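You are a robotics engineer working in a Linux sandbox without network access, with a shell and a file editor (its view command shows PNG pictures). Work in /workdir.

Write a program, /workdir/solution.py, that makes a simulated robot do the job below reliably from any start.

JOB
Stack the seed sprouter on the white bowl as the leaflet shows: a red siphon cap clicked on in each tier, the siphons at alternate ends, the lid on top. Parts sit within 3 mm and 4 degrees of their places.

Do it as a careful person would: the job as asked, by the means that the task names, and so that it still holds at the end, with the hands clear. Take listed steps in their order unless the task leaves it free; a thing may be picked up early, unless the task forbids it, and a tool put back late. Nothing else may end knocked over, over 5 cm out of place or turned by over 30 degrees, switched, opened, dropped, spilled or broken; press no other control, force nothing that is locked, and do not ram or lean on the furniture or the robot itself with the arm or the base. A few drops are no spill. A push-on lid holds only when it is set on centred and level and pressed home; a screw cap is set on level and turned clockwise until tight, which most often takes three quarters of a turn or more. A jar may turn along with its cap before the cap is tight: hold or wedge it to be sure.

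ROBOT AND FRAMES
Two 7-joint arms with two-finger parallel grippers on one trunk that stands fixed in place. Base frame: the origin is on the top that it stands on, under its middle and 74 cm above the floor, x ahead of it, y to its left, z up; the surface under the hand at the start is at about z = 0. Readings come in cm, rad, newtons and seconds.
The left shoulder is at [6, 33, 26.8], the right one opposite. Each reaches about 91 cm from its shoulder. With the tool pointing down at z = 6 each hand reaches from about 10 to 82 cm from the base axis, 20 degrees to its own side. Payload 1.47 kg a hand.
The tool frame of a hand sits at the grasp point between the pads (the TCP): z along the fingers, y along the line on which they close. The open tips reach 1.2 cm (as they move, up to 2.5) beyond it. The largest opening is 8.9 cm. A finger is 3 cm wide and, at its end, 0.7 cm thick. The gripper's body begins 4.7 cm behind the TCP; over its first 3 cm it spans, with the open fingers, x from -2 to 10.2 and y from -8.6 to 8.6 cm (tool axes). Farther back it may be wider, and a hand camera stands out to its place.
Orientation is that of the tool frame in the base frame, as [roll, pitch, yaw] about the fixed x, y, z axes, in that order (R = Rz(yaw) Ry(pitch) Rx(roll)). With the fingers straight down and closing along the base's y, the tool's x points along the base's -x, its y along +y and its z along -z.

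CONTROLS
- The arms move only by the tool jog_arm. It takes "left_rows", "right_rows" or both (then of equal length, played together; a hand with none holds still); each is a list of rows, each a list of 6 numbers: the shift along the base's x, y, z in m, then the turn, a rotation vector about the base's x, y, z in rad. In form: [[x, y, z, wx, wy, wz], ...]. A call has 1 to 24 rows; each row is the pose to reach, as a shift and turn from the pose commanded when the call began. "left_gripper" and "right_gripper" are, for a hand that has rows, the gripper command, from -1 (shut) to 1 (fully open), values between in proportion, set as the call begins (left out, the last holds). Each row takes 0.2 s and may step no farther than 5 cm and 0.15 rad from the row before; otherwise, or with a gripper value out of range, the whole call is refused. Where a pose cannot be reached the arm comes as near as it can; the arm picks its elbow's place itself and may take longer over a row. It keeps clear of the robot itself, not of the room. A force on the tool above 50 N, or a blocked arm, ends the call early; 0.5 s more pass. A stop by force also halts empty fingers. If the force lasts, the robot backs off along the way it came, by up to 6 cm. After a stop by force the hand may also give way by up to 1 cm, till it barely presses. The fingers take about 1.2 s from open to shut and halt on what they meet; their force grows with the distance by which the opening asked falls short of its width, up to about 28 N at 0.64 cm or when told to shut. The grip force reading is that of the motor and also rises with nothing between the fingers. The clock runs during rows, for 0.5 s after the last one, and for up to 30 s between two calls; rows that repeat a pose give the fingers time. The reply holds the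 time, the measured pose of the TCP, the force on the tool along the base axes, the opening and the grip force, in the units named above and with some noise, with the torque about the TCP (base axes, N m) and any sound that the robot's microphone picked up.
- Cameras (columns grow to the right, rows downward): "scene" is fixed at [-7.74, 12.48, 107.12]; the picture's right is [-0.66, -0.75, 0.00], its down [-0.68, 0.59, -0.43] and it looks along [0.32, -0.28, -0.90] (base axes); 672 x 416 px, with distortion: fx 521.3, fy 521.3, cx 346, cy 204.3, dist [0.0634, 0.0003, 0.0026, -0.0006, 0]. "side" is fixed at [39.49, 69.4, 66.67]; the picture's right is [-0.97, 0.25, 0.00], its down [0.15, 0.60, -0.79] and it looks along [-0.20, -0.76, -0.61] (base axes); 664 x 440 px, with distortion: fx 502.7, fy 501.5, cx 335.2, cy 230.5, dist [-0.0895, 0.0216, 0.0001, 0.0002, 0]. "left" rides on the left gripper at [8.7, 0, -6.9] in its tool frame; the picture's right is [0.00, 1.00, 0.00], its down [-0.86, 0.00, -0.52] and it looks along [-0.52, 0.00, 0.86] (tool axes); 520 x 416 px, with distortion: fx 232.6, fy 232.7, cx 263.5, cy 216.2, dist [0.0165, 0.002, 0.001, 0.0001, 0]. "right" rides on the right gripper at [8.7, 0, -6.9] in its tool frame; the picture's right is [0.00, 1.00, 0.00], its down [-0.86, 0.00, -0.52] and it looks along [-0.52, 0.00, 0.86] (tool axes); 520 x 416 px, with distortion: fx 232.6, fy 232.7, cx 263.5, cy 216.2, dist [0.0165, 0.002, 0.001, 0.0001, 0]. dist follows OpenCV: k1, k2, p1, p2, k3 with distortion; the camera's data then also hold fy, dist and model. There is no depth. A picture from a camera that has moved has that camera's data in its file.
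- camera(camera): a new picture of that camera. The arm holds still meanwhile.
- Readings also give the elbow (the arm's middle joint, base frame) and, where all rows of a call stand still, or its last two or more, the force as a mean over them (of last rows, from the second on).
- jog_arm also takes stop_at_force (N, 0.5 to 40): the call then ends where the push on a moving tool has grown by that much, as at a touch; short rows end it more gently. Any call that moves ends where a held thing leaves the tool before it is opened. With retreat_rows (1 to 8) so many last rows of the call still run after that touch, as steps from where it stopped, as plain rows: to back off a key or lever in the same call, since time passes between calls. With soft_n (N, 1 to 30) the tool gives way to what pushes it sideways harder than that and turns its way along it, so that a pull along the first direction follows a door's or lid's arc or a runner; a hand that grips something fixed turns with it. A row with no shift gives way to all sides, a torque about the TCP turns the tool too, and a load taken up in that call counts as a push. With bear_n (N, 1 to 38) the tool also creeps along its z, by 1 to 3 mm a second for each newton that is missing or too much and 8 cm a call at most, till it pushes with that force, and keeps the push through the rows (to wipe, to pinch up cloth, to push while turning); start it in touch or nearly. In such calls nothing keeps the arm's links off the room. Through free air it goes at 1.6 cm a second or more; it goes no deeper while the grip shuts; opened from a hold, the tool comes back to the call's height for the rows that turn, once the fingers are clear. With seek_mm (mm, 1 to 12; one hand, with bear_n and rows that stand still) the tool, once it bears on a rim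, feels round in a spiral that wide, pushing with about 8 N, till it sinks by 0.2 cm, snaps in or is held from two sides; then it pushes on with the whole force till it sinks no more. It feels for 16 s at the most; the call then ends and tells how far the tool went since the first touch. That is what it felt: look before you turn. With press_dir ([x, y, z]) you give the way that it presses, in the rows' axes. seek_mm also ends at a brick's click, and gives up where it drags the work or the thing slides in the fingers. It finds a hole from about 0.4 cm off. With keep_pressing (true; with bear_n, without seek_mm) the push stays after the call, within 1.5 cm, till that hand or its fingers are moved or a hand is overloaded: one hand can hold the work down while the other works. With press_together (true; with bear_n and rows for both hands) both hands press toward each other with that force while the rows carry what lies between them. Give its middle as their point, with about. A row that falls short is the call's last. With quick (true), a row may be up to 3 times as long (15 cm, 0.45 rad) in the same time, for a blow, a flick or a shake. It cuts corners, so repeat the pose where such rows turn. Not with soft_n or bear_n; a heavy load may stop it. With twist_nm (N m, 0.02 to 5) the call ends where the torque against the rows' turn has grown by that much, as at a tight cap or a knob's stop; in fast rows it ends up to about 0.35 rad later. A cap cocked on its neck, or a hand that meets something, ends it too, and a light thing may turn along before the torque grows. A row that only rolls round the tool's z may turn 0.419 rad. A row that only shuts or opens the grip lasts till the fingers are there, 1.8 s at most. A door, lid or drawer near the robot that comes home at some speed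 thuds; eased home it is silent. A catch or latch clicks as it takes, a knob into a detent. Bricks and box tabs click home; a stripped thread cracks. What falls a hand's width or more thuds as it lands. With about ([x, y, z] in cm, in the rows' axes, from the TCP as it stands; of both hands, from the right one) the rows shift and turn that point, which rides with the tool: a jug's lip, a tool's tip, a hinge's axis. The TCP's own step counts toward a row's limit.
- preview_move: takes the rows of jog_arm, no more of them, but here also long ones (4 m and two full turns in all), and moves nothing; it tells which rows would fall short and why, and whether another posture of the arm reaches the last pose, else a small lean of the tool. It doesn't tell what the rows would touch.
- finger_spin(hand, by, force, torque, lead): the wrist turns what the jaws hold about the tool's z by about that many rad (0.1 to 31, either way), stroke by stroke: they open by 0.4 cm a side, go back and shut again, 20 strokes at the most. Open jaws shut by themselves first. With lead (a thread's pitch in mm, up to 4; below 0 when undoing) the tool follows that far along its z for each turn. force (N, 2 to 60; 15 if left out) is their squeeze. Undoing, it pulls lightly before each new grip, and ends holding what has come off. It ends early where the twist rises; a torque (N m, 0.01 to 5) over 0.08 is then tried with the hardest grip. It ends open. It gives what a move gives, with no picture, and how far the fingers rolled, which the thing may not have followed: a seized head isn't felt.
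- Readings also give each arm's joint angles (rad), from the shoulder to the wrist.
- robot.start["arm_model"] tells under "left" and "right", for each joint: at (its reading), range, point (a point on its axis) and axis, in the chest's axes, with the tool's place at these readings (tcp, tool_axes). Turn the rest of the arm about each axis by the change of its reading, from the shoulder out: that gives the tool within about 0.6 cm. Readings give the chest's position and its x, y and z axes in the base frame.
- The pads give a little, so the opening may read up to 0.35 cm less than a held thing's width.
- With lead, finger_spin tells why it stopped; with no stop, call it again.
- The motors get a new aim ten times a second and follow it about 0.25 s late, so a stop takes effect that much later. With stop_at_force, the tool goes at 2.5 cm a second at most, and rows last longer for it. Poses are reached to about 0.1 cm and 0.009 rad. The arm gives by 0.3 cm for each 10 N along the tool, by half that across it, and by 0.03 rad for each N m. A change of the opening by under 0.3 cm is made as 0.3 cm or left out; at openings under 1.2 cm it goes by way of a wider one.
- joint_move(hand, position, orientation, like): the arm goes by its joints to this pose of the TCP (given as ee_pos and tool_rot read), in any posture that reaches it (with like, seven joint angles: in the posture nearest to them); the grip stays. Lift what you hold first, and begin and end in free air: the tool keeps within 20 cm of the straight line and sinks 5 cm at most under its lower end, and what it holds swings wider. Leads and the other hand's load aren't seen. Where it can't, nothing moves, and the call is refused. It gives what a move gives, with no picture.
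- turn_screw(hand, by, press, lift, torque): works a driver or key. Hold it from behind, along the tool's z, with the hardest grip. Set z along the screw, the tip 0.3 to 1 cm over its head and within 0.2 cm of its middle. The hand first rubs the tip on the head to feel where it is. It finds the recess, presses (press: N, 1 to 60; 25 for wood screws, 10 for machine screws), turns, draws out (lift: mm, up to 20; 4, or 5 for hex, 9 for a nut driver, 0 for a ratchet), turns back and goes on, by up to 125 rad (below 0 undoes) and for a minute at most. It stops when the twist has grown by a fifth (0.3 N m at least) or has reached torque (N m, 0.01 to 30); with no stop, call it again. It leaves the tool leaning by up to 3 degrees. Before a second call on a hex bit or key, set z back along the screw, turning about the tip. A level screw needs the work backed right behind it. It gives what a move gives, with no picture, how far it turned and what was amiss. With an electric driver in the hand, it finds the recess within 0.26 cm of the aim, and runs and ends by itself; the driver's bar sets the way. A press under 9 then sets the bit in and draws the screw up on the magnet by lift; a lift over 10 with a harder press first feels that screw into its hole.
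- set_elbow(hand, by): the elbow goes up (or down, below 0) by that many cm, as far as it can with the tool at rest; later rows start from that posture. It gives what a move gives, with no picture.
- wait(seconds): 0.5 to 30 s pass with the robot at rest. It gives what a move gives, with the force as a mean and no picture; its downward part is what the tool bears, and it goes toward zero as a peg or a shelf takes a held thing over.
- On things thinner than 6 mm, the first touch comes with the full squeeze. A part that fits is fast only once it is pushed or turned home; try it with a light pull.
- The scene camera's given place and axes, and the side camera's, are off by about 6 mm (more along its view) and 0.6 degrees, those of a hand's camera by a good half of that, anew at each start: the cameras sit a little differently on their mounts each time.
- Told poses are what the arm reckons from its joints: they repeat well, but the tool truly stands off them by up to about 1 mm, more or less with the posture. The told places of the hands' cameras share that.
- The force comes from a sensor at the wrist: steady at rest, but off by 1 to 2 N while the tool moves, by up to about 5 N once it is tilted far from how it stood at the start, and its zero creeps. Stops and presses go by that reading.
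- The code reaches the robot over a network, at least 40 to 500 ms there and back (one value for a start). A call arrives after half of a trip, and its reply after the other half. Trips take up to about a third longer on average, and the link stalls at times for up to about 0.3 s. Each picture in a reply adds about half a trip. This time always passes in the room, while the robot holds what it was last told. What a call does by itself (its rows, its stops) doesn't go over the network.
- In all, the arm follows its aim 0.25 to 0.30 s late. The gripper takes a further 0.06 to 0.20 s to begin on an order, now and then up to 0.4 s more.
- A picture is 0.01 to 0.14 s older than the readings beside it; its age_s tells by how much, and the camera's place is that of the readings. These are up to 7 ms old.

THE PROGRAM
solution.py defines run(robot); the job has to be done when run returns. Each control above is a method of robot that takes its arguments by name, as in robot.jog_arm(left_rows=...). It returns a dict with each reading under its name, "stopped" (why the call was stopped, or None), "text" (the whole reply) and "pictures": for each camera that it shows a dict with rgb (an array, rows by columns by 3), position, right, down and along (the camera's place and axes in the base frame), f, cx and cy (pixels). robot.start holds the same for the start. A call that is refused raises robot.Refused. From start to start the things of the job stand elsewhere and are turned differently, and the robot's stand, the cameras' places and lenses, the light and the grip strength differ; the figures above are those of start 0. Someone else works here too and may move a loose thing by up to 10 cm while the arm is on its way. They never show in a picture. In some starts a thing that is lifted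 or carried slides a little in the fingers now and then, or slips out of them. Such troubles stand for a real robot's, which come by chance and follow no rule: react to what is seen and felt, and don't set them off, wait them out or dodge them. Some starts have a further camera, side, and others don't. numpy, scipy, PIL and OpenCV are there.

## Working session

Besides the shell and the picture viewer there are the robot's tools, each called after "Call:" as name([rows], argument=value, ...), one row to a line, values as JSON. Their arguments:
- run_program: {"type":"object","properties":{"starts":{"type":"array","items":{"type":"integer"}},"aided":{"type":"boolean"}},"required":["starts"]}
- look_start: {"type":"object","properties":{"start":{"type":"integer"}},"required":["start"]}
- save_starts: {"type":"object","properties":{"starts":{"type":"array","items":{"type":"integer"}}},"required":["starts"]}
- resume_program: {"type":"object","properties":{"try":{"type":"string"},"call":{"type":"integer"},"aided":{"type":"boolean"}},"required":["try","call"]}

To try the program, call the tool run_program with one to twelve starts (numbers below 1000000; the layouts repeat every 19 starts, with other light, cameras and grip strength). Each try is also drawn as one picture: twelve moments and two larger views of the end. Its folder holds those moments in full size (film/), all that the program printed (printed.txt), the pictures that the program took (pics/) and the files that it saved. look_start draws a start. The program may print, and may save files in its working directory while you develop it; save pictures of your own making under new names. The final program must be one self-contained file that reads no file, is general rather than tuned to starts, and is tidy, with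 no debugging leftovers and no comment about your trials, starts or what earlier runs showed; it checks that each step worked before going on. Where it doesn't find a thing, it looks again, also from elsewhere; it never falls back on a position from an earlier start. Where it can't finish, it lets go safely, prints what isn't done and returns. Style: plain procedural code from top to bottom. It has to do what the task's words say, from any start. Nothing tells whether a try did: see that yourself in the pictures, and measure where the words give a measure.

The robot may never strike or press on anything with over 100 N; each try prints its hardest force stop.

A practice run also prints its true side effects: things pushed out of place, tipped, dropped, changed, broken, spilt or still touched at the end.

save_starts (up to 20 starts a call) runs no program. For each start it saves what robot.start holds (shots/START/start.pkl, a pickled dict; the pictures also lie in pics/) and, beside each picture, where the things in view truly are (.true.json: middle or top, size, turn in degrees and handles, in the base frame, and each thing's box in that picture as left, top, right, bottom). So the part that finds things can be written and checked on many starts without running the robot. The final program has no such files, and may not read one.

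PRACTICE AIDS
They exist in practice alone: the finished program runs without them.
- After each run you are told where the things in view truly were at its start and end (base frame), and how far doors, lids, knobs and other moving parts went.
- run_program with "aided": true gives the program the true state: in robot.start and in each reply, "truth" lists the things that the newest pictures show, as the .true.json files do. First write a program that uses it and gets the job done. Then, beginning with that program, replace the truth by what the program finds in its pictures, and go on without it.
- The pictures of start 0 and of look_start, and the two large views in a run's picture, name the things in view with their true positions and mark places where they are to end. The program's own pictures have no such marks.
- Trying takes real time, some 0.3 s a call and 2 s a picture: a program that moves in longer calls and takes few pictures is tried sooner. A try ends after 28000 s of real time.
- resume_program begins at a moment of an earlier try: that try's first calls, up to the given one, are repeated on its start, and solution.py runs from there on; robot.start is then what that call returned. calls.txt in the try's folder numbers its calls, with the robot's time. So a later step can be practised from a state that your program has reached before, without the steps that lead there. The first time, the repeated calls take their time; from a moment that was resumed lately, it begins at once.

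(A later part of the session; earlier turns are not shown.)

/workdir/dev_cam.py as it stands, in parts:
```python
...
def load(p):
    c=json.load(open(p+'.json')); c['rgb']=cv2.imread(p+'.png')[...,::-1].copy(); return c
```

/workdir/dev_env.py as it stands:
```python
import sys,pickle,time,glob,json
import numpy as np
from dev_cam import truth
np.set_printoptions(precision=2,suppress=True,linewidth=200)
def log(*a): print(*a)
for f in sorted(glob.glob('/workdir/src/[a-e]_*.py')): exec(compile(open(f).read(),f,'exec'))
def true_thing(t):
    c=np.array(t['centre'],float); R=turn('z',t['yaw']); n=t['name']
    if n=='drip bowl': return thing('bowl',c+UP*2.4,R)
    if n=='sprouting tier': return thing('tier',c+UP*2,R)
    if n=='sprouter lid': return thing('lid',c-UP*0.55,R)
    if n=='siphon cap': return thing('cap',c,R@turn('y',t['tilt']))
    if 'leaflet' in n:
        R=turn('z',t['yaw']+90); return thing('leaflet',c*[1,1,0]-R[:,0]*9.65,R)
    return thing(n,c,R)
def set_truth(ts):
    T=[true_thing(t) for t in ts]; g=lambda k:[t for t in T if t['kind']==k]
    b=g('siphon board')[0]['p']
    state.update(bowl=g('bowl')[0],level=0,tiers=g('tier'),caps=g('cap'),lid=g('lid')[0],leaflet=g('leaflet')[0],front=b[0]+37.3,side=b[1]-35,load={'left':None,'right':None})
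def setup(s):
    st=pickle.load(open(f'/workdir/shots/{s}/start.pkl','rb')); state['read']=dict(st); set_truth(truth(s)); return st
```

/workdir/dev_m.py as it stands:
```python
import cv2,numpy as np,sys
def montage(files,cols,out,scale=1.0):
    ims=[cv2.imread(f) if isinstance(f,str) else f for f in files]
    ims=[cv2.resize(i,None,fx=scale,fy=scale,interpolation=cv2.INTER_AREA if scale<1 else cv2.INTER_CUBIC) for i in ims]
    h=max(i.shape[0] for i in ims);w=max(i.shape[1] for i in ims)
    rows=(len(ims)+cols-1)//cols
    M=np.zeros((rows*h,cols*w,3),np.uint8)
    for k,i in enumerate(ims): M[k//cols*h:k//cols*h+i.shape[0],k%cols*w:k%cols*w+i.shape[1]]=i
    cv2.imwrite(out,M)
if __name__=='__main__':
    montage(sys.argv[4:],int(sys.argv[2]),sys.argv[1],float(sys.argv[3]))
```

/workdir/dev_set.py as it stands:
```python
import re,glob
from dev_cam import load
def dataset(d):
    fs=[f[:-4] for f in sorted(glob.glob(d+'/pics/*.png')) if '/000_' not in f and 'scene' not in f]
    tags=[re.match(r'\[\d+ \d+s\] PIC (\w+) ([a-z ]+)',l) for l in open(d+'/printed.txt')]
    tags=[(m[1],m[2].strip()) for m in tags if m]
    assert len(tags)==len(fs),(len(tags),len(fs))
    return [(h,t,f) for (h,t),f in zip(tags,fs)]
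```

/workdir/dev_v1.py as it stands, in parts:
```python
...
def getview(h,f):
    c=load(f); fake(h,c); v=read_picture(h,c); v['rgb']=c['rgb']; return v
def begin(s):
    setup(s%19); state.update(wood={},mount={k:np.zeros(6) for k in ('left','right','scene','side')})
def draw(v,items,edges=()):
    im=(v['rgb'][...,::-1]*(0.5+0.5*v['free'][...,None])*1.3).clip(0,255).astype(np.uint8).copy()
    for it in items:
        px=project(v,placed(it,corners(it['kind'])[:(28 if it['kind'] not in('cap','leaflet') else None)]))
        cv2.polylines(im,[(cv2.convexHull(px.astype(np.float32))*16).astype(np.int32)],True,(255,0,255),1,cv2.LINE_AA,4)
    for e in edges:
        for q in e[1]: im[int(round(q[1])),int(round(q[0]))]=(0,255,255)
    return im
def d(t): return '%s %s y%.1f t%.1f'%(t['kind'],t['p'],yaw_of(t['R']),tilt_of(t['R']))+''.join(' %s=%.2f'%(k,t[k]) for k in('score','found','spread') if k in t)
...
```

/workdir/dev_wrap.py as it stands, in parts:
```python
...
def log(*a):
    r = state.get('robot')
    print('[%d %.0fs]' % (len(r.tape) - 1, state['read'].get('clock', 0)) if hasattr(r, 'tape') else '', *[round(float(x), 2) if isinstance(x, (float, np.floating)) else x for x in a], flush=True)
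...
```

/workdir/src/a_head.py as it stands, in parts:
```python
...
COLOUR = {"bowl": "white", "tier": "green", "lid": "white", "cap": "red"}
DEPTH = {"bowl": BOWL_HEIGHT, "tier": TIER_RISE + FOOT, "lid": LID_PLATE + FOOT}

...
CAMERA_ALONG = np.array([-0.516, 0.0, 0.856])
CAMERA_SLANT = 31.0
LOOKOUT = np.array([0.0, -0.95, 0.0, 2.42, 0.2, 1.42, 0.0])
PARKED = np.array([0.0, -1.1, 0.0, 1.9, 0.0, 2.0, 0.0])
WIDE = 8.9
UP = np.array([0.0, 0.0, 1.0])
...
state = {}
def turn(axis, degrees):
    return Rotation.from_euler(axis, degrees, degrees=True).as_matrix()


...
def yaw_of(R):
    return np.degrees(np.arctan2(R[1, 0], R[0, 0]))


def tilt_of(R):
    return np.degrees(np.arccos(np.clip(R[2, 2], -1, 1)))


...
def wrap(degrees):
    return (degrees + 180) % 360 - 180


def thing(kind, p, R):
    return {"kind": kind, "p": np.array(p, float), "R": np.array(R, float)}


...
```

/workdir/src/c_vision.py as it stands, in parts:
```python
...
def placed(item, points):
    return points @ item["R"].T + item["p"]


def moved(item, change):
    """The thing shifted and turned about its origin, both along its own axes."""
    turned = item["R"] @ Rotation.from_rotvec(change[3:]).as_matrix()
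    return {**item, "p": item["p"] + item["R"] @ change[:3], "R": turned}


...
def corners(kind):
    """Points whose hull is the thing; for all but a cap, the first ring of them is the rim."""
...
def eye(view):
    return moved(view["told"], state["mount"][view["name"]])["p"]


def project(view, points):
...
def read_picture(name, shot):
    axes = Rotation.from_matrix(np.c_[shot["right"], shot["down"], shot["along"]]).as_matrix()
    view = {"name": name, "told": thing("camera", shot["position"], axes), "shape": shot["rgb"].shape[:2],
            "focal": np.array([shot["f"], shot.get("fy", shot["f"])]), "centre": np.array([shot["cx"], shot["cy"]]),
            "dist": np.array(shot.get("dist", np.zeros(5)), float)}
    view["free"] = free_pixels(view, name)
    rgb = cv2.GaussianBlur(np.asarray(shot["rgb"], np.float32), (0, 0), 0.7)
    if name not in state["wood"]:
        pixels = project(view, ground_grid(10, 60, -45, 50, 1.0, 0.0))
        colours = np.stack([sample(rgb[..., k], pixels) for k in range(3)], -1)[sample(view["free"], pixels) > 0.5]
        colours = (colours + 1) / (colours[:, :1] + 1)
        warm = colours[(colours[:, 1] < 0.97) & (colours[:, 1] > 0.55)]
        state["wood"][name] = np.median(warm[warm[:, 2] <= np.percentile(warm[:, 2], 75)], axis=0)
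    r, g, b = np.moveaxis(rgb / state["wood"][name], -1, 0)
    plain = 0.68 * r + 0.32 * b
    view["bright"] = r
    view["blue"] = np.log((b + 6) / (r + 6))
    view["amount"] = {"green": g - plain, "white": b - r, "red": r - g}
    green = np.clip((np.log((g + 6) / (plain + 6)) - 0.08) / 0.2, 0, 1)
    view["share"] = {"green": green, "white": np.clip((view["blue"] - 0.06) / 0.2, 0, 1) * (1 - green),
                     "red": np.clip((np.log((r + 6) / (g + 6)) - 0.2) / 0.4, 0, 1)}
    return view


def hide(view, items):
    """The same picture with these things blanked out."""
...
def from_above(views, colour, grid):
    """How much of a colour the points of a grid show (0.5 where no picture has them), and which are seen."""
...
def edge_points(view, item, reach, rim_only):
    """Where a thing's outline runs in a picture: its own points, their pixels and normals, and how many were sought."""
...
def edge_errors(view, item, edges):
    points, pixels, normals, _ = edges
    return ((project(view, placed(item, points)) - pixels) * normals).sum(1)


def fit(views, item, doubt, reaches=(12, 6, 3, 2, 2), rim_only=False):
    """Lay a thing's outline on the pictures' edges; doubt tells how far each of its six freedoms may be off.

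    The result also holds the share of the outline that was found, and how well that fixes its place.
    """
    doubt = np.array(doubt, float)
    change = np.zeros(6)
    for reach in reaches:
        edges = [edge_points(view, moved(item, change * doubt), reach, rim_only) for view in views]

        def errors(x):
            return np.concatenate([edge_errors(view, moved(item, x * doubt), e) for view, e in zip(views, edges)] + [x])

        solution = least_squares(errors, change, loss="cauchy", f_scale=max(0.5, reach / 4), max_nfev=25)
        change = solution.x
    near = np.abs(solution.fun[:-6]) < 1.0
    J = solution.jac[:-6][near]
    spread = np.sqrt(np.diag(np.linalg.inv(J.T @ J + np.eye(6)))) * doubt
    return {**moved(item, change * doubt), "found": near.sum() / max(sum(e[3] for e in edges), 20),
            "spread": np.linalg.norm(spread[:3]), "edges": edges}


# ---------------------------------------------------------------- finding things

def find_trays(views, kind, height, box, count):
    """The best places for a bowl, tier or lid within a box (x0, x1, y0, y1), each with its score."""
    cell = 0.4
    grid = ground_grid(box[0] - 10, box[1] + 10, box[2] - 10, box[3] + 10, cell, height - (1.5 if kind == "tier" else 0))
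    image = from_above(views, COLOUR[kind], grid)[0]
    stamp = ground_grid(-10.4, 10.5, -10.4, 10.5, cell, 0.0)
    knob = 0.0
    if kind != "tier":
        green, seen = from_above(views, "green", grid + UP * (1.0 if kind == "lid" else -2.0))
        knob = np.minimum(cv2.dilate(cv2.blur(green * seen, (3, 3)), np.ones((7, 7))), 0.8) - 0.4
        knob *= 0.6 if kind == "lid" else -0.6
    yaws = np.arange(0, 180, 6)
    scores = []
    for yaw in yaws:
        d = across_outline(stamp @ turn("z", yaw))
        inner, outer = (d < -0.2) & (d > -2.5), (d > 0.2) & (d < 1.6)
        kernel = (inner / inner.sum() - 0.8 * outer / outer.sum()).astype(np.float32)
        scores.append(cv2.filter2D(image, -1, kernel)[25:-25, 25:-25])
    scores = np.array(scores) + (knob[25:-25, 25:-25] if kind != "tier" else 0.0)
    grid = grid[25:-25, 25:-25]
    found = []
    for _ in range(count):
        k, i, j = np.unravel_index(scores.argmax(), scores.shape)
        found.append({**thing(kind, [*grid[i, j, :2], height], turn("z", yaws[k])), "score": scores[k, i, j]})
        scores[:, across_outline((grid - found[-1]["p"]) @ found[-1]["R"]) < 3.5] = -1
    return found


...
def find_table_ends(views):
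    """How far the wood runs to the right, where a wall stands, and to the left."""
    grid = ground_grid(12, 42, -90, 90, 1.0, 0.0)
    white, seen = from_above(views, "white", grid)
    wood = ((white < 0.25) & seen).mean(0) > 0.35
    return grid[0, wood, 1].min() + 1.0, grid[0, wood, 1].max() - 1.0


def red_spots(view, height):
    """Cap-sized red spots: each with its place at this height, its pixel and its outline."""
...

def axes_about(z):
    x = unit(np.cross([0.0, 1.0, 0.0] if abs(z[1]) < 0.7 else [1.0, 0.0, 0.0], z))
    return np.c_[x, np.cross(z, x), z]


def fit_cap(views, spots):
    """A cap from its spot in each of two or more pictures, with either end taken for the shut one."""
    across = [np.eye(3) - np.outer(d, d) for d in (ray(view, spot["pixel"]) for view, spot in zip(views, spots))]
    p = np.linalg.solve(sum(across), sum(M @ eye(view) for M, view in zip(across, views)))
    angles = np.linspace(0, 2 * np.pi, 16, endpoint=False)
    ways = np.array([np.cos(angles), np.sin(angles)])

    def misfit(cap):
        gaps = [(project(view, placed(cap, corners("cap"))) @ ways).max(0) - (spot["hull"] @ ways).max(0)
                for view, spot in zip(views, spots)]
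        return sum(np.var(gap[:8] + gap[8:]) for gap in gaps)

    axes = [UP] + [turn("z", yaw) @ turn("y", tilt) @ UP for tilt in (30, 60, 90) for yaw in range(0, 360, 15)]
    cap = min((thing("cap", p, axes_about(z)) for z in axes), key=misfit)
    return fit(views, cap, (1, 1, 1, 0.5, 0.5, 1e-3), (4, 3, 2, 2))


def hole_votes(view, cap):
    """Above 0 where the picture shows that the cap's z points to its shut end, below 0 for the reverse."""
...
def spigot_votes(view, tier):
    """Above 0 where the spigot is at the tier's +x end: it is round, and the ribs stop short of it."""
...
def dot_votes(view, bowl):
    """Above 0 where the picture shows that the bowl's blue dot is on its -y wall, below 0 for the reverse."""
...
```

```bash
cd /workdir && python - <<'E'
p='/workdir/src/c_vision.py'; s=open(p).read()
s=s.replace('''    knob = 0.0
    if kind != "tier":
        green, seen = from_above(views, "green", grid + UP * (1.0 if kind == "lid" else -2.0))
        knob = np.minimum(cv2.dilate(cv2.blur(green * seen, (3, 3)), np.ones((7, 7))), 0.8) - 0.4
        knob *= 0.6 if kind == "lid" else -0.6
''','''    if kind == "tier":
        glare = from_above(views, "white", grid)[0]
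        bonus = np.minimum(cv2.blur(image, (25, 25)) - 0.5, 0)
        image = np.maximum(image, np.minimum(image + glare, 0.7))
    else:
        green, seen = from_above(views, "green", grid + UP * (1.0 if kind == "lid" else -2.0))
        knob = np.minimum(cv2.dilate(cv2.blur(green * seen, (3, 3)), np.ones((7, 7))), 0.8)
        bonus = 0.6 * (knob - 0.8 if kind == "lid" else -knob)
''')
s=s.replace('''cv2.filter2D(image, -1, kernel)[25:-25, 25:-25])
    scores = np.array(scores) + (knob[25:-25, 25:-25] if kind != "tier" else 0.0)
''','''cv2.filter2D(image, -1, kernel) + bonus)
    scores = np.array(scores)[:, 25:-25, 25:-25]
''')
s=s.replace('grid[0, wood, 1].min() + 1.0, grid[0, wood, 1].max() - 1.0','grid[0, wood, 1].min() + 1.5, grid[0, wood, 1].max()')
s=s.replace('''# ---------------------------------------------------------------- finding things
''','''def fit_mount(name, items, sightings):
    """Correct a hand camera's told place from outlines (view, number of the thing, edges) of things that stood still.

    Gives the things as they then stand, and the worst outline's mean error in pixels.
    """
    doubt = np.array([STANDING[item["kind"]] for item in items])

    def errors(x):
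        state["mount"][name] = x[:6] * MOUNT_DOUBT
        now = [moved(item, change) for item, change in zip(items, x[7:].reshape(-1, 6) * doubt)]
        return [edge_errors(view, now[k], edges) + 0.3 * x[6] for view, k, edges in sightings], now

    x = np.r_[state["mount"][name] / MOUNT_DOUBT, np.zeros(1 + 6 * len(items))]
    for scale in (5.0, 0.5):
        x = least_squares(lambda x: np.concatenate(errors(x)[0] + [x]), x, loss="soft_l1", f_scale=scale, max_nfev=30).x
    left, now = errors(x)
    log("   mount", state["mount"][name][:3], np.degrees(state["mount"][name][3:]), "bias", 0.3 * x[6], np.array([np.median(np.abs(e)) for e in left]))
    return now, max(np.median(np.abs(e)) for e in left)


# ---------------------------------------------------------------- finding things
''')
open(p,'w').write(s)
p='/workdir/src/a_head.py'; s=open(p).read()
s=s.replace('''DEPTH = {''','''# How far a standing thing's place (cm) and turn (rad) may be off a rough sighting.
STANDING = {"bowl": (3, 3, 0.02, 1e-3, 1e-3, 0.2), "tier": (3, 3, 0.5, 0.01, 0.01, 0.2), "lid": (3, 3, 0.7, 0.1, 0.1, 0.2)}
DEPTH = {''')
s=s.replace('''CAMERA_SLANT = 31.0
''','''CAMERA_SLANT = 31.0
MOUNT_DOUBT = np.array([0.5, 0.5, 1.0, 0.01, 0.01, 0.01])
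''')
open(p,'w').write(s)
E
cat > dev_v2.py <<'E'
from dev_v1 import *
ims=[]
for s in (19,21,25,27,31,34):
    begin(s); D=dataset(f'runs/011_start{s}'); t0=time.time()
    V=[getview(h,f) for h,t,f in D]
    print('START',s,d(state['bowl']))
    for h in ('left','right'):
        S=[];B=None
        for v,(hh,t,f) in zip(V,D):
            if hh==h and t.startswith('bowl'):
                p=state['bowl']['p']; v=hide(v,[state['leaflet']])
                b=find_trays([v],'bowl',4.8,(p[0]-12,p[0]+12,p[1]-12,p[1]+12),1)[0]; sc=b['score']
                b=fit([v],b,(2,2,1,0.02,0.02,0.2),rim_only=True); print('  ',h,t,d(b),len(b['edges'][0][0]))
                if B is not None and np.linalg.norm((b['p']-B['p'])[:2])>3: S=[];B=None
                if B is not None and (b['R'][:,0]@B['R'][:,0])<0:
                    b['R']=b['R']@turn('z',180); b=fit([v],b,(2,2,1,0.02,0.02,0.2),(2,),rim_only=True)
                if B is None: B=thing('bowl',[*b['p'][:2],4.8],turn('z',yaw_of(b['R'])))
                S.append((v,0,b['edges'][0]))
                if s==27: ims.append(draw(v,[],b['edges']))
        (B,),w=fit_mount(h,[B],S); print('  =>',d(B),[round(dot_votes(v,B),1) for v,_,_ in S])
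    for v,(hh,t,f) in zip(V,D):
        if t in('tier','lid'):
            c=eye(v); tr=min(state['tiers']+[state['lid']],key=lambda t:np.linalg.norm((t['p']-c)[:2]))
            b=find_trays([hide(v,[state['leaflet']])],t,tr['p'][2],(c[0]-5,c[0]+5,c[1]-5,c[1]+5),1)[0]
            b=fit([v],b,STANDING[t]); print('  ',hh,d(b),'| err',b['p']-tr['p'],round(wrap(yaw_of(b['R'])-yaw_of(tr['R'])),1),round(tilt_of(tr['R'])), round(spigot_votes(v,b),1) if t=='tier' else '')
            if s==27: ims.append(draw(v,[],b['edges']))
    pickle.dump(state['mount'],open(f'runs/011_start{s}/mount.pkl','wb'))
montage(ims,4,'v/a.png',0.85)
E
python dev_v2.py 2>&1 | cut -c1-200
```

```text
START 19 bowl [23.4 -9.1  4.8] y-172.0 t0.0
   left bowl far bowl [23.23 -9.05  5.16] y8.2 t1.5 score=0.88 found=1.00 spread=0.07 160
   left bowl side bowl [23.32 -9.18  5.03] y8.4 t0.9 score=0.88 found=1.00 spread=0.09 92
   left bowl side bowl [23.69 -9.04  4.97] y8.3 t0.7 score=0.80 found=0.99 spread=0.10 87
   left bowl near bowl [ 31.88 -11.61   4.88] y9.2 t0.3 score=0.72 found=0.99 spread=0.10 89
   mount [0.   0.   0.09] [ 0.13 -0.08 -0.  ] bias 0.03671914513728469 [0.16]
  => bowl [ 31.92 -11.59   4.8 ] y9.2 t0.0 [0.0]
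   right bowl far bowl [ 31.76 -11.41   5.6 ] y8.9 t0.0 score=0.73 found=1.00 spread=0.11 87
   right bowl side bowl [ 32.1  -12.02   5.33] y9.0 t0.2 score=0.79 found=1.00 spread=0.13 68
   right bowl side bowl [ 32.01 -11.1    5.18] y9.0 t0.1 score=0.60 found=1.00 spread=0.74 55
   right bowl near bowl [ 31.65 -11.18   5.81] y11.1 t0.6 score=0.53 found=0.28 spread=0.28 22
   mount [-0.15  0.15  0.86] [ 0.16  0.25 -0.  ] bias -0.07004063134890615 [0.07 0.07 0.12 0.77]
   dot side 1 facing 0.5048488150769279 0.6200719
  => bowl [ 31.76 -11.47   4.79] y9.0 t0.0 [0.0, 0.0, np.float32(-1.0), 0.0]
   ribs -2.7002952 round -1.3049973 1.0 1.0
   left tier [34.71 23.93  4.9 ] y167.3 t0.3 score=0.75 found=0.98 spread=0.04 | err [ 0.21 -0.07  0.  ] -179.7 0 -4.0
   ribs -1.1927936 round -2.776396 1.0 1.0
   left tier [25.75  9.45  4.88] y42.1 t0.1 score=0.77 found=1.00 spread=0.03 | err [ 0.05 -0.05 -0.02] -179.9 0 -4.0
   ribs 3.837638 round 1.5901206 1.0 1.0
   right tier [ 29.86 -27.81   4.76] y0.0 t0.3 score=0.79 found=1.00 spread=0.03 | err [-0.04 -0.01 -0.14] 0.0 0 5.4
   right lid [ 36.7  -45.2    1.64] y16.2 t0.6 score=0.97 found=1.00 spread=0.04 | err [-0.1   0.   -0.21] -179.8 0 
START 21 bowl [40.4 -4.9  4.8] y72.0 t0.0
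   left bowl far bowl [40.27 -4.36  5.39] y71.7 t0.3 score=0.79 found=1.00 spread=0.07 160
   left bowl side bowl [40.45 -5.17  5.32] y71.9 t0.7 score=0.71 found=1.00 spread=0.10 55
   left bowl side bowl [40.59 -4.73  5.37] y71.4 t0.8 score=0.79 found=1.00 spread=0.11 93
   left bowl near bowl [40.02 -5.08  5.22] y71.8 t0.8 score=0.84 found=0.97 spread=0.04 150
   mount [ 0.11 -0.27  0.38] [ 0.32  0.42 -0.28] bias 0.3366018788819892 [0.15 0.25 0.12 0.15]
   dot side 1 facing 0.3537861438829915 -0.015399843
   dot side -1 facing 0.35366382724993817 0.3751576
  => bowl [40.38 -4.9   4.78] y72.0 t0.0 [0.0, np.float32(1.0), np.float32(1.0), 0.0]
   right bowl far bowl [40.53 -4.97  4.73] y72.1 t0.2 score=0.90 found=1.00 spread=0.07 160
   right bowl side bowl [40.64 -4.82  4.66] y72.1 t0.2 score=0.85 found=1.00 spread=0.11 76
   right bowl side bowl [40.42 -5.13  4.65] y71.7 t0.2 score=0.94 found=1.00 spread=0.09 94
   right bowl near bowl [40.28 -4.92  4.61] y72.1 t0.1 score=0.71 found=0.95 spread=0.04 149
   mount [-0.34 -0.14 -0.13] [-0.22  0.45 -0.59] bias 0.20917419131694967 [0.11 0.17 0.12 0.21]
   dot side 1 facing 0.3650571747111217 0.029573202
   dot side -1 facing 0.34523713466648004 0.5394993
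  => bowl [40.48 -4.89  4.69] y72.7 t0.0 [0.0, np.float32(0.9), np.float32(1.0), 0.0]
   ribs 3.1076944 round 1.240893 1.0 1.0
   left tier [32.21 28.75  4.91] y45.6 t0.4 score=0.73 found=0.94 spread=0.03 | err [ 0.01 -0.05  0.01] -0.4 0 4.3
   ribs 2.7257066 round 1.3041427 1.0 1.0
   left tier [36.64 13.67  4.93] y0.5 t0.4 score=0.74 found=0.97 spread=0.03 | err [ 0.04 -0.03  0.03] 0.5 0 4.0
   ribs 3.668138 round 2.4086728 1.0 1.0
   right tier [ 39.98 -22.76   4.78] y0.6 t0.4 score=0.79 found=1.00 spread=0.03 | err [ 0.08  0.04 -0.12] 0.6 0 6.1
   right lid [ 43.18 -39.68   1.69] y108.5 t0.1 score=0.93 found=1.00 spread=0.04 | err [ 0.08  0.02 -0.16] 0.5 0 
START 25 bowl [33.2 -3.4  4.8] y-72.0 t0.0
   left bowl far bowl [33.47 -3.9   4.19] y107.4 t0.3 score=0.88 found=0.99 spread=0.08 160
   left bowl side bowl [33.1  -3.34  3.85] y107.4 t0.1 score=0.92 found=1.00 spread=0.09 94
   left bowl side bowl [33.35 -3.22  3.83] y107.8 t0.5 score=0.86 found=0.97 spread=0.10 94
   left bowl near bowl [32.89 -3.69  3.94] y107.4 t0.3 score=0.89 found=0.96 spread=0.04 149
   mount [ 0.16  0.4  -0.92] [-0.31 -0.44 -0.07] bias 0.4449526348865989 [0.17 0.15 0.18 0.11]
   dot side -1 facing 0.3464313210089774 -0.0039414763
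   dot side 1 facing 0.3408734076518944 0.41475195
  => bowl [33.26 -3.35  4.78] y107.4 t0.0 [0.0, np.float32(-1.0), np.float32(-1.0), 0.0]
   right bowl far bowl [33.25 -3.58  4.97] y107.7 t0.3 score=0.93 found=1.00 spread=0.06 160
   right bowl side bowl [33.29 -3.49  4.91] y107.8 t0.0 score=0.95 found=1.00 spread=0.09 93
   right bowl side bowl [33.26 -2.93  4.89] y107.9 t0.5 score=0.89 found=1.00 spread=0.10 93
   right bowl near bowl [33.48 -3.08  4.85] y107.6 t0.4 score=0.92 found=1.00 spread=0.03 149
   mount [-0.28 -0.24  0.07] [-0.19 -0.13  0.18] bias 0.1887551730031186 [0.08 0.11 0.23 0.09]
   dot side -1 facing 0.34718466715203095 0.003322944
   dot side 1 facing 0.36489688170650597 0.42060512
  => bowl [33.14 -3.21  4.74] y107.5 t0.1 [0.0, np.float32(-1.0), np.float32(-1.0), 0.0]
   ribs 3.1372094 round 1.5990603 1.0 1.0
   left tier [33.24 30.36  4.92] y9.8 t0.2 score=0.69 found=0.99 spread=0.03 | err [0.04 0.06 0.02] -0.2 0 4.7
   ribs 3.4281757 round 1.699792 1.0 1.0
   left tier [31.97 18.64  4.94] y9.9 t0.3 score=0.69 found=0.99 spread=0.03 | err [-0.03  0.04  0.04] -0.1 0 5.1
   ribs 3.7273378 round 1.6316934 1.0 1.0
   right tier [ 38.93 -22.17   4.89] y5.7 t0.5 score=0.75 found=1.00 spread=0.03 | err [-0.07  0.13 -0.01] -0.3 0 5.4
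   right lid [ 38.79 -41.73   1.71] y163.7 t7.4 score=0.98 found=1.00 spread=0.04 | err [ 0.09  0.27 -0.04] 179.7 0 
START 27 bowl [26.4 11.2  4.8] y-37.0 t0.0
   left bowl far bowl [26.66 11.71  4.54] y143.4 t0.7 score=0.91 found=1.00 spread=0.07 160
   left bowl side bowl [26.22 11.56  4.38] y142.9 t0.5 score=0.90 found=1.00 spread=0.09 94
   left bowl side bowl [26.97 11.36  4.38] y143.2 t0.2 score=0.96 found=1.00 spread=0.11 94
   left bowl near bowl [26.77 10.94  4.33] y143.3 t0.3 score=0.86 found=0.99 spread=0.04 138
   mount [ 0.25  0.16 -0.48] [0.07 0.41 0.03] bias 0.42745342423526594 [0.1  0.11 0.1  0.09]
   dot side -1 facing 0.3358105179504201 0.0017459989
   dot side 1 facing 0.3565872074979591 0.33202425
  => bowl [26.52 11.25  4.74] y143.3 t0.1 [0.0, np.float32(-1.0), np.float32(-1.0), 0.0]
   right bowl far bowl [26.27 11.37  5.95] y143.1 t0.7 score=0.87 found=1.00 spread=0.06 160
   right bowl side bowl [26.46 11.99  5.46] y142.9 t0.5 score=0.78 found=1.00 spread=0.08 94
   right bowl side bowl [25.67 10.76  5.5 ] y143.1 t0.3 score=0.81 found=1.00 spread=0.10 77
   right bowl near bowl [26.26 11.08  5.76] y143.0 t0.1 score=0.79 found=1.00 spread=0.03 144
   mount [0.13 0.01 1.04] [-0.05  0.09 -0.11] bias 0.3914602077632631 [0.09 0.09 0.08 0.11]
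   dot side -1 facing 0.4102829628183378 0.0076586306
   dot side 1 facing 0.3290923806609043 0.2513673
  => bowl [26.33 11.22  4.67] y143.1 t0.0 [0.0, np.float32(-1.0), np.float32(-1.0), 0.0]
   ribs -2.8427217 round -2.480399 1.0 1.0
   left tier [30.47 46.33  4.87] y17.6 t0.1 score=0.79 found=0.99 spread=0.03 | err [ 0.07  0.03 -0.03] 179.6 0 -5.3
   ribs 2.5734766 round 2.1900508 1.0 1.0
   left tier [26.97 28.05  4.9 ] y-0.0 t0.1 score=0.75 found=0.98 spread=0.04 | err [0.07 0.05 0.  ] -0.0 0 4.8
   ribs 3.5658088 round 1.6933391 1.0 1.0
   right tier [29.9  -7.07  4.78] y-0.3 t0.2 score=0.78 found=1.00 spread=0.03 | err [-0.1   0.03 -0.12] -0.3 0 5.3
   right lid [ 29.47 -23.39   1.71] y124.3 t0.3 score=0.96 found=1.00 spread=0.04 | err [-0.13  0.01 -0.14] 179.3 0 
START 31 bowl [32.6  0.1  4.8] y150.0 t0.0
   left bowl far bowl [32.14  0.05  4.58] y150.6 t0.1 score=0.77 found=0.98 spread=0.07 159
   left bowl side bowl [32.12  0.47  4.54] y150.3 t0.3 score=0.95 found=0.99 spread=0.15 72
   left bowl side bowl [32.46 -0.32  4.57] y150.2 t0.4 score=0.90 found=1.00 spread=0.10 93
   left bowl near bowl [25.33  2.44  4.37] y152.5 t0.0 score=0.67 found=0.98 spread=0.04 123
   mount [ 0.    0.   -0.43] [0.01 0.02 0.  ] bias -0.0282741546470653 [0.17]
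  => bowl [25.34  2.44  4.8 ] y152.5 t0.0 [0.0]
   right bowl far bowl [25.24  2.73  4.72] y152.1 t0.2 score=0.87 found=1.00 spread=0.09 122
   right bowl side bowl [25.12  2.93  4.52] y152.4 t0.4 score=0.88 found=1.00 spread=0.24 54
   right bowl side bowl [25.09  2.63  4.58] y152.3 t0.4 score=0.76 found=1.00 spread=0.27 40
   right bowl near bowl [24.85 -0.08  5.83] y37.2 t0.0 score=0.40 found=0.06 spread=0.24 11
   mount [1.19 0.16 0.2 ] [-0.05 -1.87 -0.41] bias 0.16516562136265914 [ 0.18  0.14  0.2  40.69]
   dot side 1 facing 0.28796342829034516 0.03342309
   dot side -1 facing 0.2836029269025687 0.23157877
  => bowl [25.25  2.43  4.81] y152.9 t0.0 [0.0, np.float32(0.9), np.float32(1.0), 0.0]
   ribs -3.7346838 round -1.6497681 1.0 1.0
   left tier [39.4  31.48  4.86] y88.5 t0.3 score=0.76 found=0.94 spread=0.03 | err [ 0.3  -0.12 -0.04] -179.5 0 -5.4
   ribs 2.3590126 round 0.6787124 1.0 1.0
   left tier [35.17 15.94  4.91] y-3.3 t0.1 score=0.78 found=0.99 spread=0.03 | err [ 0.17 -0.16  0.01] -0.3 0 3.0
   ribs 1.5087731 round 2.190703 1.0 1.0
   right tier [ 34.48 -16.26   4.37] y172.9 t2.2 score=0.86 found=1.00 spread=0.03 | err [-0.72 -0.26 -0.53] -0.1 0 3.7
   right lid [ 34.23 -30.99   1.27] y0.3 t2.2 score=0.82 found=0.99 spread=0.04 | err [-0.67  0.01 -0.58] 0.3 0 
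START 34 bowl [29.4  4.6  4.8] y-94.0 t0.0
   left bowl far bowl [29.6   4.16  4.79] y86.2 t0.3 score=0.83 found=0.90 spread=0.08 155
   left bowl side bowl [29.64  4.3   4.45] y86.2 t0.3 score=0.93 found=1.00 spread=0.09 93
   left bowl side bowl [29.18  4.64  4.42] y86.4 t0.1 score=0.86 found=0.96 spread=0.10 94
   left bowl near bowl [29.26  4.46  4.65] y86.3 t0.4 score=0.89 found=1.00 spread=0.03 150
   mount [-0.04  0.18 -0.03] [-0.42 -0.25 -0.71] bias 0.14427599029486998 [0.17 0.21 0.42 0.14]
   dot side -1 facing 0.3306659725663562 0.0020786375
   dot side 1 facing 0.347960793551038 0.41088963
  => bowl [29.56  4.57  4.67] y87.0 t0.0 [0.0, np.float32(-1.0), np.float32(-1.0), 0.0]
   right bowl far bowl [29.09  4.47  5.13] y86.2 t0.1 score=0.90 found=1.00 spread=0.06 160
   right bowl side bowl [29.14  4.78  5.14] y86.1 t0.1 score=0.92 found=1.00 spread=0.09 93
   right bowl side bowl [29.06  4.57  5.19] y86.3 t1.0 score=0.80 found=0.95 spread=0.17 93
   right bowl near bowl [29.47  4.42  4.97] y86.1 t0.2 score=0.85 found=1.00 spread=0.03 146
   mount [ 0.2  -0.4   0.21] [-0.19 -0.28  0.55] bias 0.28572329628495996 [0.1  0.13 0.4  0.11]
   dot side -1 facing 0.36439432361268265 -0.009649362
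   dot side 1 facing 0.35486336970869137 0.4740799
  => bowl [29.28  4.71  4.71] y85.6 t0.0 [0.0, np.float32(-1.0), np.float32(-1.0), 0.0]
   ribs 3.2775779 round 2.286834 1.0 1.0
   left tier [28.05 41.47  4.83] y47.3 t0.2 score=0.77 found=1.00 spread=0.03 | err [ 0.15  0.07 -0.07] 1.3 0 5.6
   ribs -2.5315309 round -1.3623661 1.0 1.0
   left tier [27.68 20.83  4.84] y3.8 t0.2 score=0.78 found=0.99 spread=0.03 | err [ 0.18  0.03 -0.06] -179.2 0 -3.9
   ribs -3.8252058 round -1.612018 1.0 1.0
   right tier [ 34.04 -13.51   4.79] y172.7 t0.3 score=0.79 found=1.00 spread=0.03 | err [-0.06  0.09 -0.11] 179.7 0 -5.4
   right lid [ 34.43 -29.27   1.72] y149.6 t0.5 score=0.97 found=1.00 spread=0.04 | err [-0.07  0.13 -0.13] 179.6 0 
```

```bash
cd /workdir && cat > dev_v3.py <<'E'
from dev_v1 import *
ims=[]
for s in (21,25,27,31,34):
    begin(s); D=dataset(f'runs/011_start{s}'); state['mount']=pickle.load(open(f'runs/011_start{s}/mount.pkl','rb'))
    if s==31: state['mount']['right']=np.array([0,0,-0.2,0,0,0.])
    V=[getview(h,f) if t.startswith(('cap','surv')) else None for h,t,f in D]
    for i,(h,t,f) in enumerate(D):
        if t=='cap a':
            vs=[V[i-1],V[i],V[i+1]]; c=eye(vs[0]); tr=min(state['caps'],key=lambda t:np.linalg.norm((t['p']-c)[:2]))
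            sp=[min(red_spots(v,1.5),key=lambda q:np.linalg.norm(q['p']-tr['p'])) for v in vs]
            t0=time.time(); cap=fit_cap(vs[::2],sp[::2]); 
            print(s,cap['p'],cap['p']-tr['p'],cap['R'][:,2],round(tilt_of(cap['R'])),round(tilt_of(tr['R'])),round(cap['found'],2),round(cap['spread'],3),[round(q['area'],1) for q in sp],round(time.time()-t0,2))
            print([round(hole_votes(v,cap),1) for v in vs])
            for v,e in zip(vs[::2],cap['edges']):
                px=project(v,cap['p']); x0,y0=(px-24).astype(int)
                im=cv2.resize(v['rgb'][y0:y0+48,x0:x0+48,::-1],None,fx=4,fy=4,interpolation=cv2.INTER_CUBIC)
                H=cv2.convexHull(((project(v,placed(cap,corners('cap')))-[x0,y0]+0.5)*4-0.5).astype(np.float32))
                cv2.polylines(im,[(H*16).astype(np.int32)],True,(255,255,0),1,cv2.LINE_AA,4)
                for q in e[1]: cv2.circle(im,tuple(((q-[x0,y0]+0.5)*4-0.5).round().astype(int)),1,(0,255,255),-1)
                ims.append(im)
montage(ims,8,'v/a.png',1)
E
python dev_v3.py 2>&1 | cut -c1-200
```

```text
21 [ 22.79 -35.79   1.15] [-0.01  0.01  0.05] [ 0.04 -0.05  1.  ] 4 180 0.95 0.064 [np.float64(2.7), np.float64(3.5), np.float64(3.5)] 0.06
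   end 1 facing 0.998904408213833 ratio 0.1655526
   end 1 facing 0.8115231183464351 ratio 0.2781614
   end 1 facing 0.8229764567389191 ratio 0.21743968
[np.float32(-1.0), np.float32(-1.0), np.float32(-1.0)]
21 [ 28.17 -32.3    1.64] [ 0.07  0.   -0.16] [0.9  0.44 0.02] 89 90 0.92 0.064 [np.float64(4.0), np.float64(4.2), np.float64(4.2)] 0.05
   end 1 facing 0.4950237852937677 ratio 0.38383424
   end 1 facing 0.3757297280956855 ratio 0.3956156
[0.0, np.float64(-0.8), np.float64(-0.3)]
21 [ 29.29 -24.06   1.6 ] [-0.01  0.04 -0.2 ] [-0.96 -0.25  0.15] 82 90 0.8 0.074 [np.float64(4.3), np.float64(3.8), np.float64(4.0)] 0.06
   end -1 facing 0.38873666413429203 ratio 0.99794334
[0.0, np.float64(-0.4), 0.0]
25 [ 28.06 -28.85   1.63] [ 0.06  0.15 -0.17] [ 0.32 -0.95  0.02] 89 90 0.94 0.064 [np.float64(4.1), np.float64(4.0), np.float64(3.7)] 0.06
[0.0, 0.0, 0.0]
25 [ 28.87 -23.19   2.03] [-0.03  0.11  0.23] [ 0.47 -0.62  0.62] 51 90 0.48 0.11 [np.float64(4.1), np.float64(2.7), np.float64(3.0)] 0.07
   end 1 facing 0.6019400959019803 ratio 1.1302387
   end 1 facing 0.7489045182077331 ratio 1.0637195
   end 1 facing 0.8730117929131523 ratio 1.0766928
[np.float32(1.0), np.float32(1.0), np.float32(1.0)]
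27 [ 17.63 -13.71   1.68] [-0.17 -0.01 -0.32] [ 0.1 -0.   1. ] 6 0 1.0 0.071 [np.float64(2.7), np.float64(3.8), np.float64(3.7)] 0.06
   end 1 facing 0.9941181516733907 ratio 1.1048814
   end 1 facing 0.8600202976293614 ratio 1.0825741
   end 1 facing 0.8567733045274717 ratio 1.1190656
[np.float32(1.0), np.float32(1.0), np.float32(1.0)]
27 [19.17 -1.8   1.64] [-0.13  0.   -0.16] [-0.53 -0.85  0.02] 89 90 0.9 0.051 [np.float64(4.3), np.float64(4.3), np.float64(4.2)] 0.05
[0.0, 0.0, 0.0]
31 [ 22.54 -24.46   1.69] [-0.16 -0.06 -0.31] [ 0.06 -0.02  1.  ] 4 0 1.0 0.068 [np.float64(2.8), np.float64(3.7), np.float64(3.7)] 0.05
   end 1 facing 0.9982437968541057 ratio 1.0625091
   end 1 facing 0.8354926393779709 ratio 1.0971503
   end 1 facing 0.8383832867893757 ratio 1.1335067
[np.float32(1.0), np.float32(1.0), np.float32(1.0)]
31 [ 22.61 -18.49   1.8 ] [-0.09 -0.09 -0.2 ] [ 0.05 -0.02  1.  ] 3 0 1.0 0.065 [np.float64(2.9), np.float64(3.8), np.float64(3.7)] 0.05
   end 1 facing 0.998332171473895 ratio 0.96980804
   end 1 facing 0.8265738458569086 ratio 1.0828669
   end 1 facing 0.8361700464382426 ratio 1.1329194
[np.float32(1.0), np.float32(1.0), np.float32(1.0)]
34 [ 22.8  -15.66   1.53] [-0.1   0.14 -0.27] [-0.69 -0.73  0.05] 87 90 0.79 0.061 [np.float64(3.9), np.float64(4.1), np.float64(4.2)] 0.06
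[0.0, 0.0, 0.0]
34 [22.86 -7.62  1.69] [-0.14  0.18 -0.11] [-0.34  0.36  0.87] 30 90 0.68 0.091 [np.float64(4.1), np.float64(3.8), np.float64(4.1)] 0.08
   end 1 facing 0.8355574852419446 ratio 1.1736801
   end 1 facing 0.4465910004318052 ratio 1.1299138
   end 1 facing 0.38402886132085545 ratio 1.1679552
[np.float32(1.0), np.float64(0.6), np.float64(0.3)]
```

View /workdir/v/a.png

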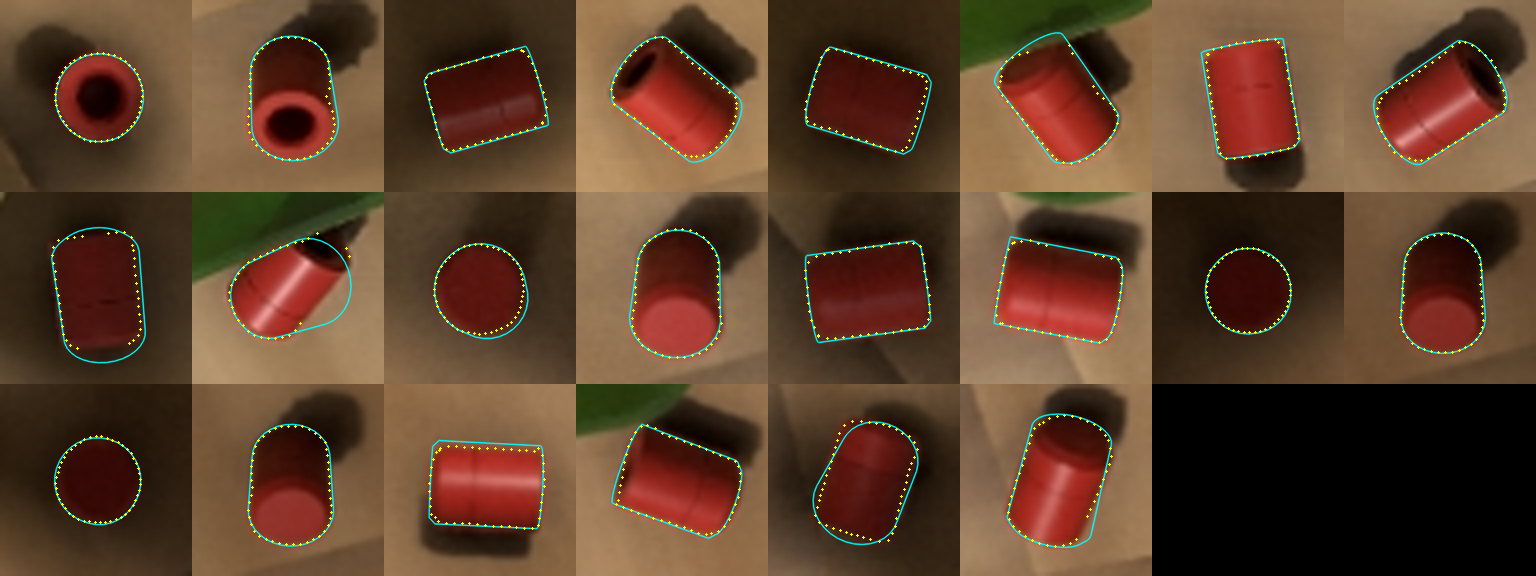

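```bash
cd /workdir && python - <<'E'
p='/workdir/src/c_vision.py'; s=open(p).read()
s=s.replace('"red": r - g}','"red": (r - g) / (r + g + 20)}')
s=s.replace('''def moved(item, change):
    """The thing shifted and turned about its origin, both along its own axes."""
    turned = item["R"] @ Rotation.from_rotvec(change[3:]).as_matrix()
    return {**item, "p": item["p"] + item["R"] @ change[:3], "R": turned}
''','''def moved(item, change, frame=None):
    """The thing shifted and turned in its own frame, or in another one."""
    origin, axes = frame or (item["p"], item["R"])
    rotation = Rotation.from_rotvec(axes @ change[3:]).as_matrix()
    return {**item, "p": origin + axes @ change[:3] + rotation @ (item["p"] - origin), "R": rotation @ item["R"]}
''')
s=s.replace('def fit(views, item, doubt, reaches=(12, 6, 3, 2, 2), rim_only=False):','def fit(views, item, doubt, reaches=(12, 6, 3, 2, 2), rim_only=False, frame=None):')
s=s.replace('''        edges = [edge_points(view, moved(item, change * doubt), reach, rim_only) for view in views]

        def errors(x):
            return np.concatenate([edge_errors(view, moved(item, x * doubt), e) for view, e in zip(views, edges)] + [x])
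''','''        edges = [edge_points(view, moved(item, change * doubt, frame), reach, rim_only) for view in views]

        def errors(x):
            now = moved(item, x * doubt, frame)
            return np.concatenate([edge_errors(view, now, e) for view, e in zip(views, edges)] + [x])
''')
s=s.replace('return {**moved(item, change * doubt), "found"','return {**moved(item, change * doubt, frame), "found"')
s=s.replace('''    axes = [UP] + [turn("z", yaw) @ turn("y", tilt) @ UP for tilt in (30, 60, 90) for yaw in range(0, 360, 15)]
    cap = min((thing("cap", p, axes_about(z)) for z in axes), key=misfit)
    return fit(views, cap, (1, 1, 1, 0.5, 0.5, 1e-3), (4, 3, 2, 2))
''','''    caps = []
    for tilts, lean_doubt, handicap in (((0,), 0.01, 0), ((90,), 0.01, 0), ((30, 60), 0.3, 0.08)):
        guesses = [thing("cap", p, turn("z", yaw) @ turn("y", tilt)) for tilt in tilts for yaw in range(0, 360, 12)]
        guess = min(guesses, key=misfit)
        level = (p, turn("z", np.degrees(np.arctan2(-guess["R"][0, 1], guess["R"][1, 1]))))
        cap = fit(views, guess, (1, 1, 1, 0.01, lean_doubt, 0.5), (4, 3, 2, 2), frame=level)
        caps.append((cap["found"] - cap["error"] / 3 - handicap, cap))
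    log("   cap fits", [(round(tilt_of(c["R"])), round(c["found"], 2), round(c["error"], 2)) for _, c in caps])
    return max(caps, key=lambda pair: pair[0])[1]
''')
s=s.replace('''"spread": np.linalg.norm(spread[:3]), "edges": edges}''','''"error": np.minimum(np.abs(solution.fun), 2).mean(), "spread": np.linalg.norm(spread[:3]), "edges": edges}''')
i=s.index('def axes_about'); j=s.index('def fit_cap')
s=s[:i]+s[j:]
open(p,'w').write(s)
E
python dev_v3.py 2>&1 | grep -v '^   end\|^\[' | cut -c1-150
```

```text
   cap fits [(0, np.float64(0.78), np.float64(0.6)), (90, np.float64(0.49), np.float64(0.65)), (7, np.float64(0.76), np.float64(0.48))]
21 [ 22.87 -35.85   1.25] [ 0.07 -0.05  0.15] [0. 0. 1.] 0 180 0.78 0.082 [np.float64(2.7), np.float64(3.5), np.float64(3.5)] 0.22
   cap fits [(0, np.float64(0.49), np.float64(0.67)), (90, np.float64(0.7), np.float64(0.6)), (83, np.float64(0.72), np.float64(0.56))]
21 [ 28.16 -32.27   1.55] [ 0.06  0.03 -0.25] [ 0.89  0.45 -0.  ] 90 90 0.7 0.072 [np.float64(4.0), np.float64(4.2), np.float64(4.2)] 0.24
   cap fits [(0, np.float64(0.48), np.float64(0.75)), (90, np.float64(0.59), np.float64(0.63)), (85, np.float64(0.61), np.float64(0.68))]
21 [ 29.41 -24.1    1.71] [ 0.11 -0.   -0.09] [-0.98 -0.21  0.  ] 90 90 0.59 0.075 [np.float64(4.3), np.float64(3.8), np.float64(4.0)] 0.21
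   cap fits [(0, np.float64(0.45), np.float64(0.71)), (90, np.float64(0.75), np.float64(0.63)), (82, np.float64(0.81), np.float64(0.59))]
25 [ 28.08 -28.86   1.61] [ 0.08  0.14 -0.19] [ 0.33 -0.95  0.  ] 90 90 0.75 0.078 [np.float64(4.1), np.float64(4.0), np.float64(3.7)] 0.2
   cap fits [(0, np.float64(0.45), np.float64(0.63)), (90, np.float64(0.59), np.float64(0.65)), (48, np.float64(0.54), np.float64(0.66))]
25 [ 28.87 -23.18   1.41] [-0.03  0.12 -0.39] [ 0.63 -0.78 -0.  ] 90 90 0.59 0.103 [np.float64(4.1), np.float64(2.7), np.float64(3.0)] 0.22
   cap fits [(3, np.float64(0.93), np.float64(0.34)), (90, np.float64(0.45), np.float64(0.68)), (4, np.float64(0.88), np.float64(0.45))]
27 [ 17.71 -13.77   1.82] [-0.09 -0.07 -0.18] [0.03 0.04 1.  ] 3 0 0.93 0.056 [np.float64(2.7), np.float64(3.8), np.float64(3.7)] 0.25
   cap fits [(0, np.float64(0.4), np.float64(0.56)), (90, np.float64(0.71), np.float64(0.52)), (85, np.float64(0.65), np.float64(0.61))]
27 [19.14 -1.79  1.58] [-0.16  0.01 -0.22] [-0.52 -0.85  0.  ] 90 90 0.71 0.069 [np.float64(4.3), np.float64(4.3), np.float64(4.2)] 0.23
   cap fits [(0, np.float64(0.96), np.float64(0.33)), (90, np.float64(0.48), np.float64(0.63)), (7, np.float64(0.93), np.float64(0.31))]
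31 [ 22.61 -24.51   1.81] [-0.09 -0.11 -0.19] [ 0. -0.  1.] 0 0 0.96 0.07 [np.float64(2.8), np.float64(3.7), np.float64(3.7)] 0.22
   cap fits [(0, np.float64(0.96), np.float64(0.39)), (90, np.float64(0.44), np.float64(0.61)), (6, np.float64(0.77), np.float64(0.51))]
31 [ 22.66 -18.54   1.91] [-0.04 -0.14 -0.09] [ 0. -0.  1.] 0 0 0.96 0.072 [np.float64(2.9), np.float64(3.8), np.float64(3.7)] 0.23
   cap fits [(0, np.float64(0.39), np.float64(0.63)), (90, np.float64(0.71), np.float64(0.53)), (94, np.float64(0.74), np.float64(0.54))]
34 [ 22.89 -15.71   1.6 ] [-0.01  0.09 -0.2 ] [-0.66 -0.75  0.  ] 90 90 0.71 0.068 [np.float64(3.9), np.float64(4.1), np.float64(4.2)] 0.19
   cap fits [(18, np.float64(0.61), np.float64(0.6)), (90, np.float64(0.71), np.float64(0.63)), (26, np.float64(0.68), np.float64(0.65))]
34 [22.92 -7.7   1.6 ] [-0.08  0.1  -0.2 ] [ 0.79 -0.61 -0.  ] 90 90 0.71 0.08 [np.float64(4.1), np.float64(3.8), np.float64(4.1)] 0.23
```

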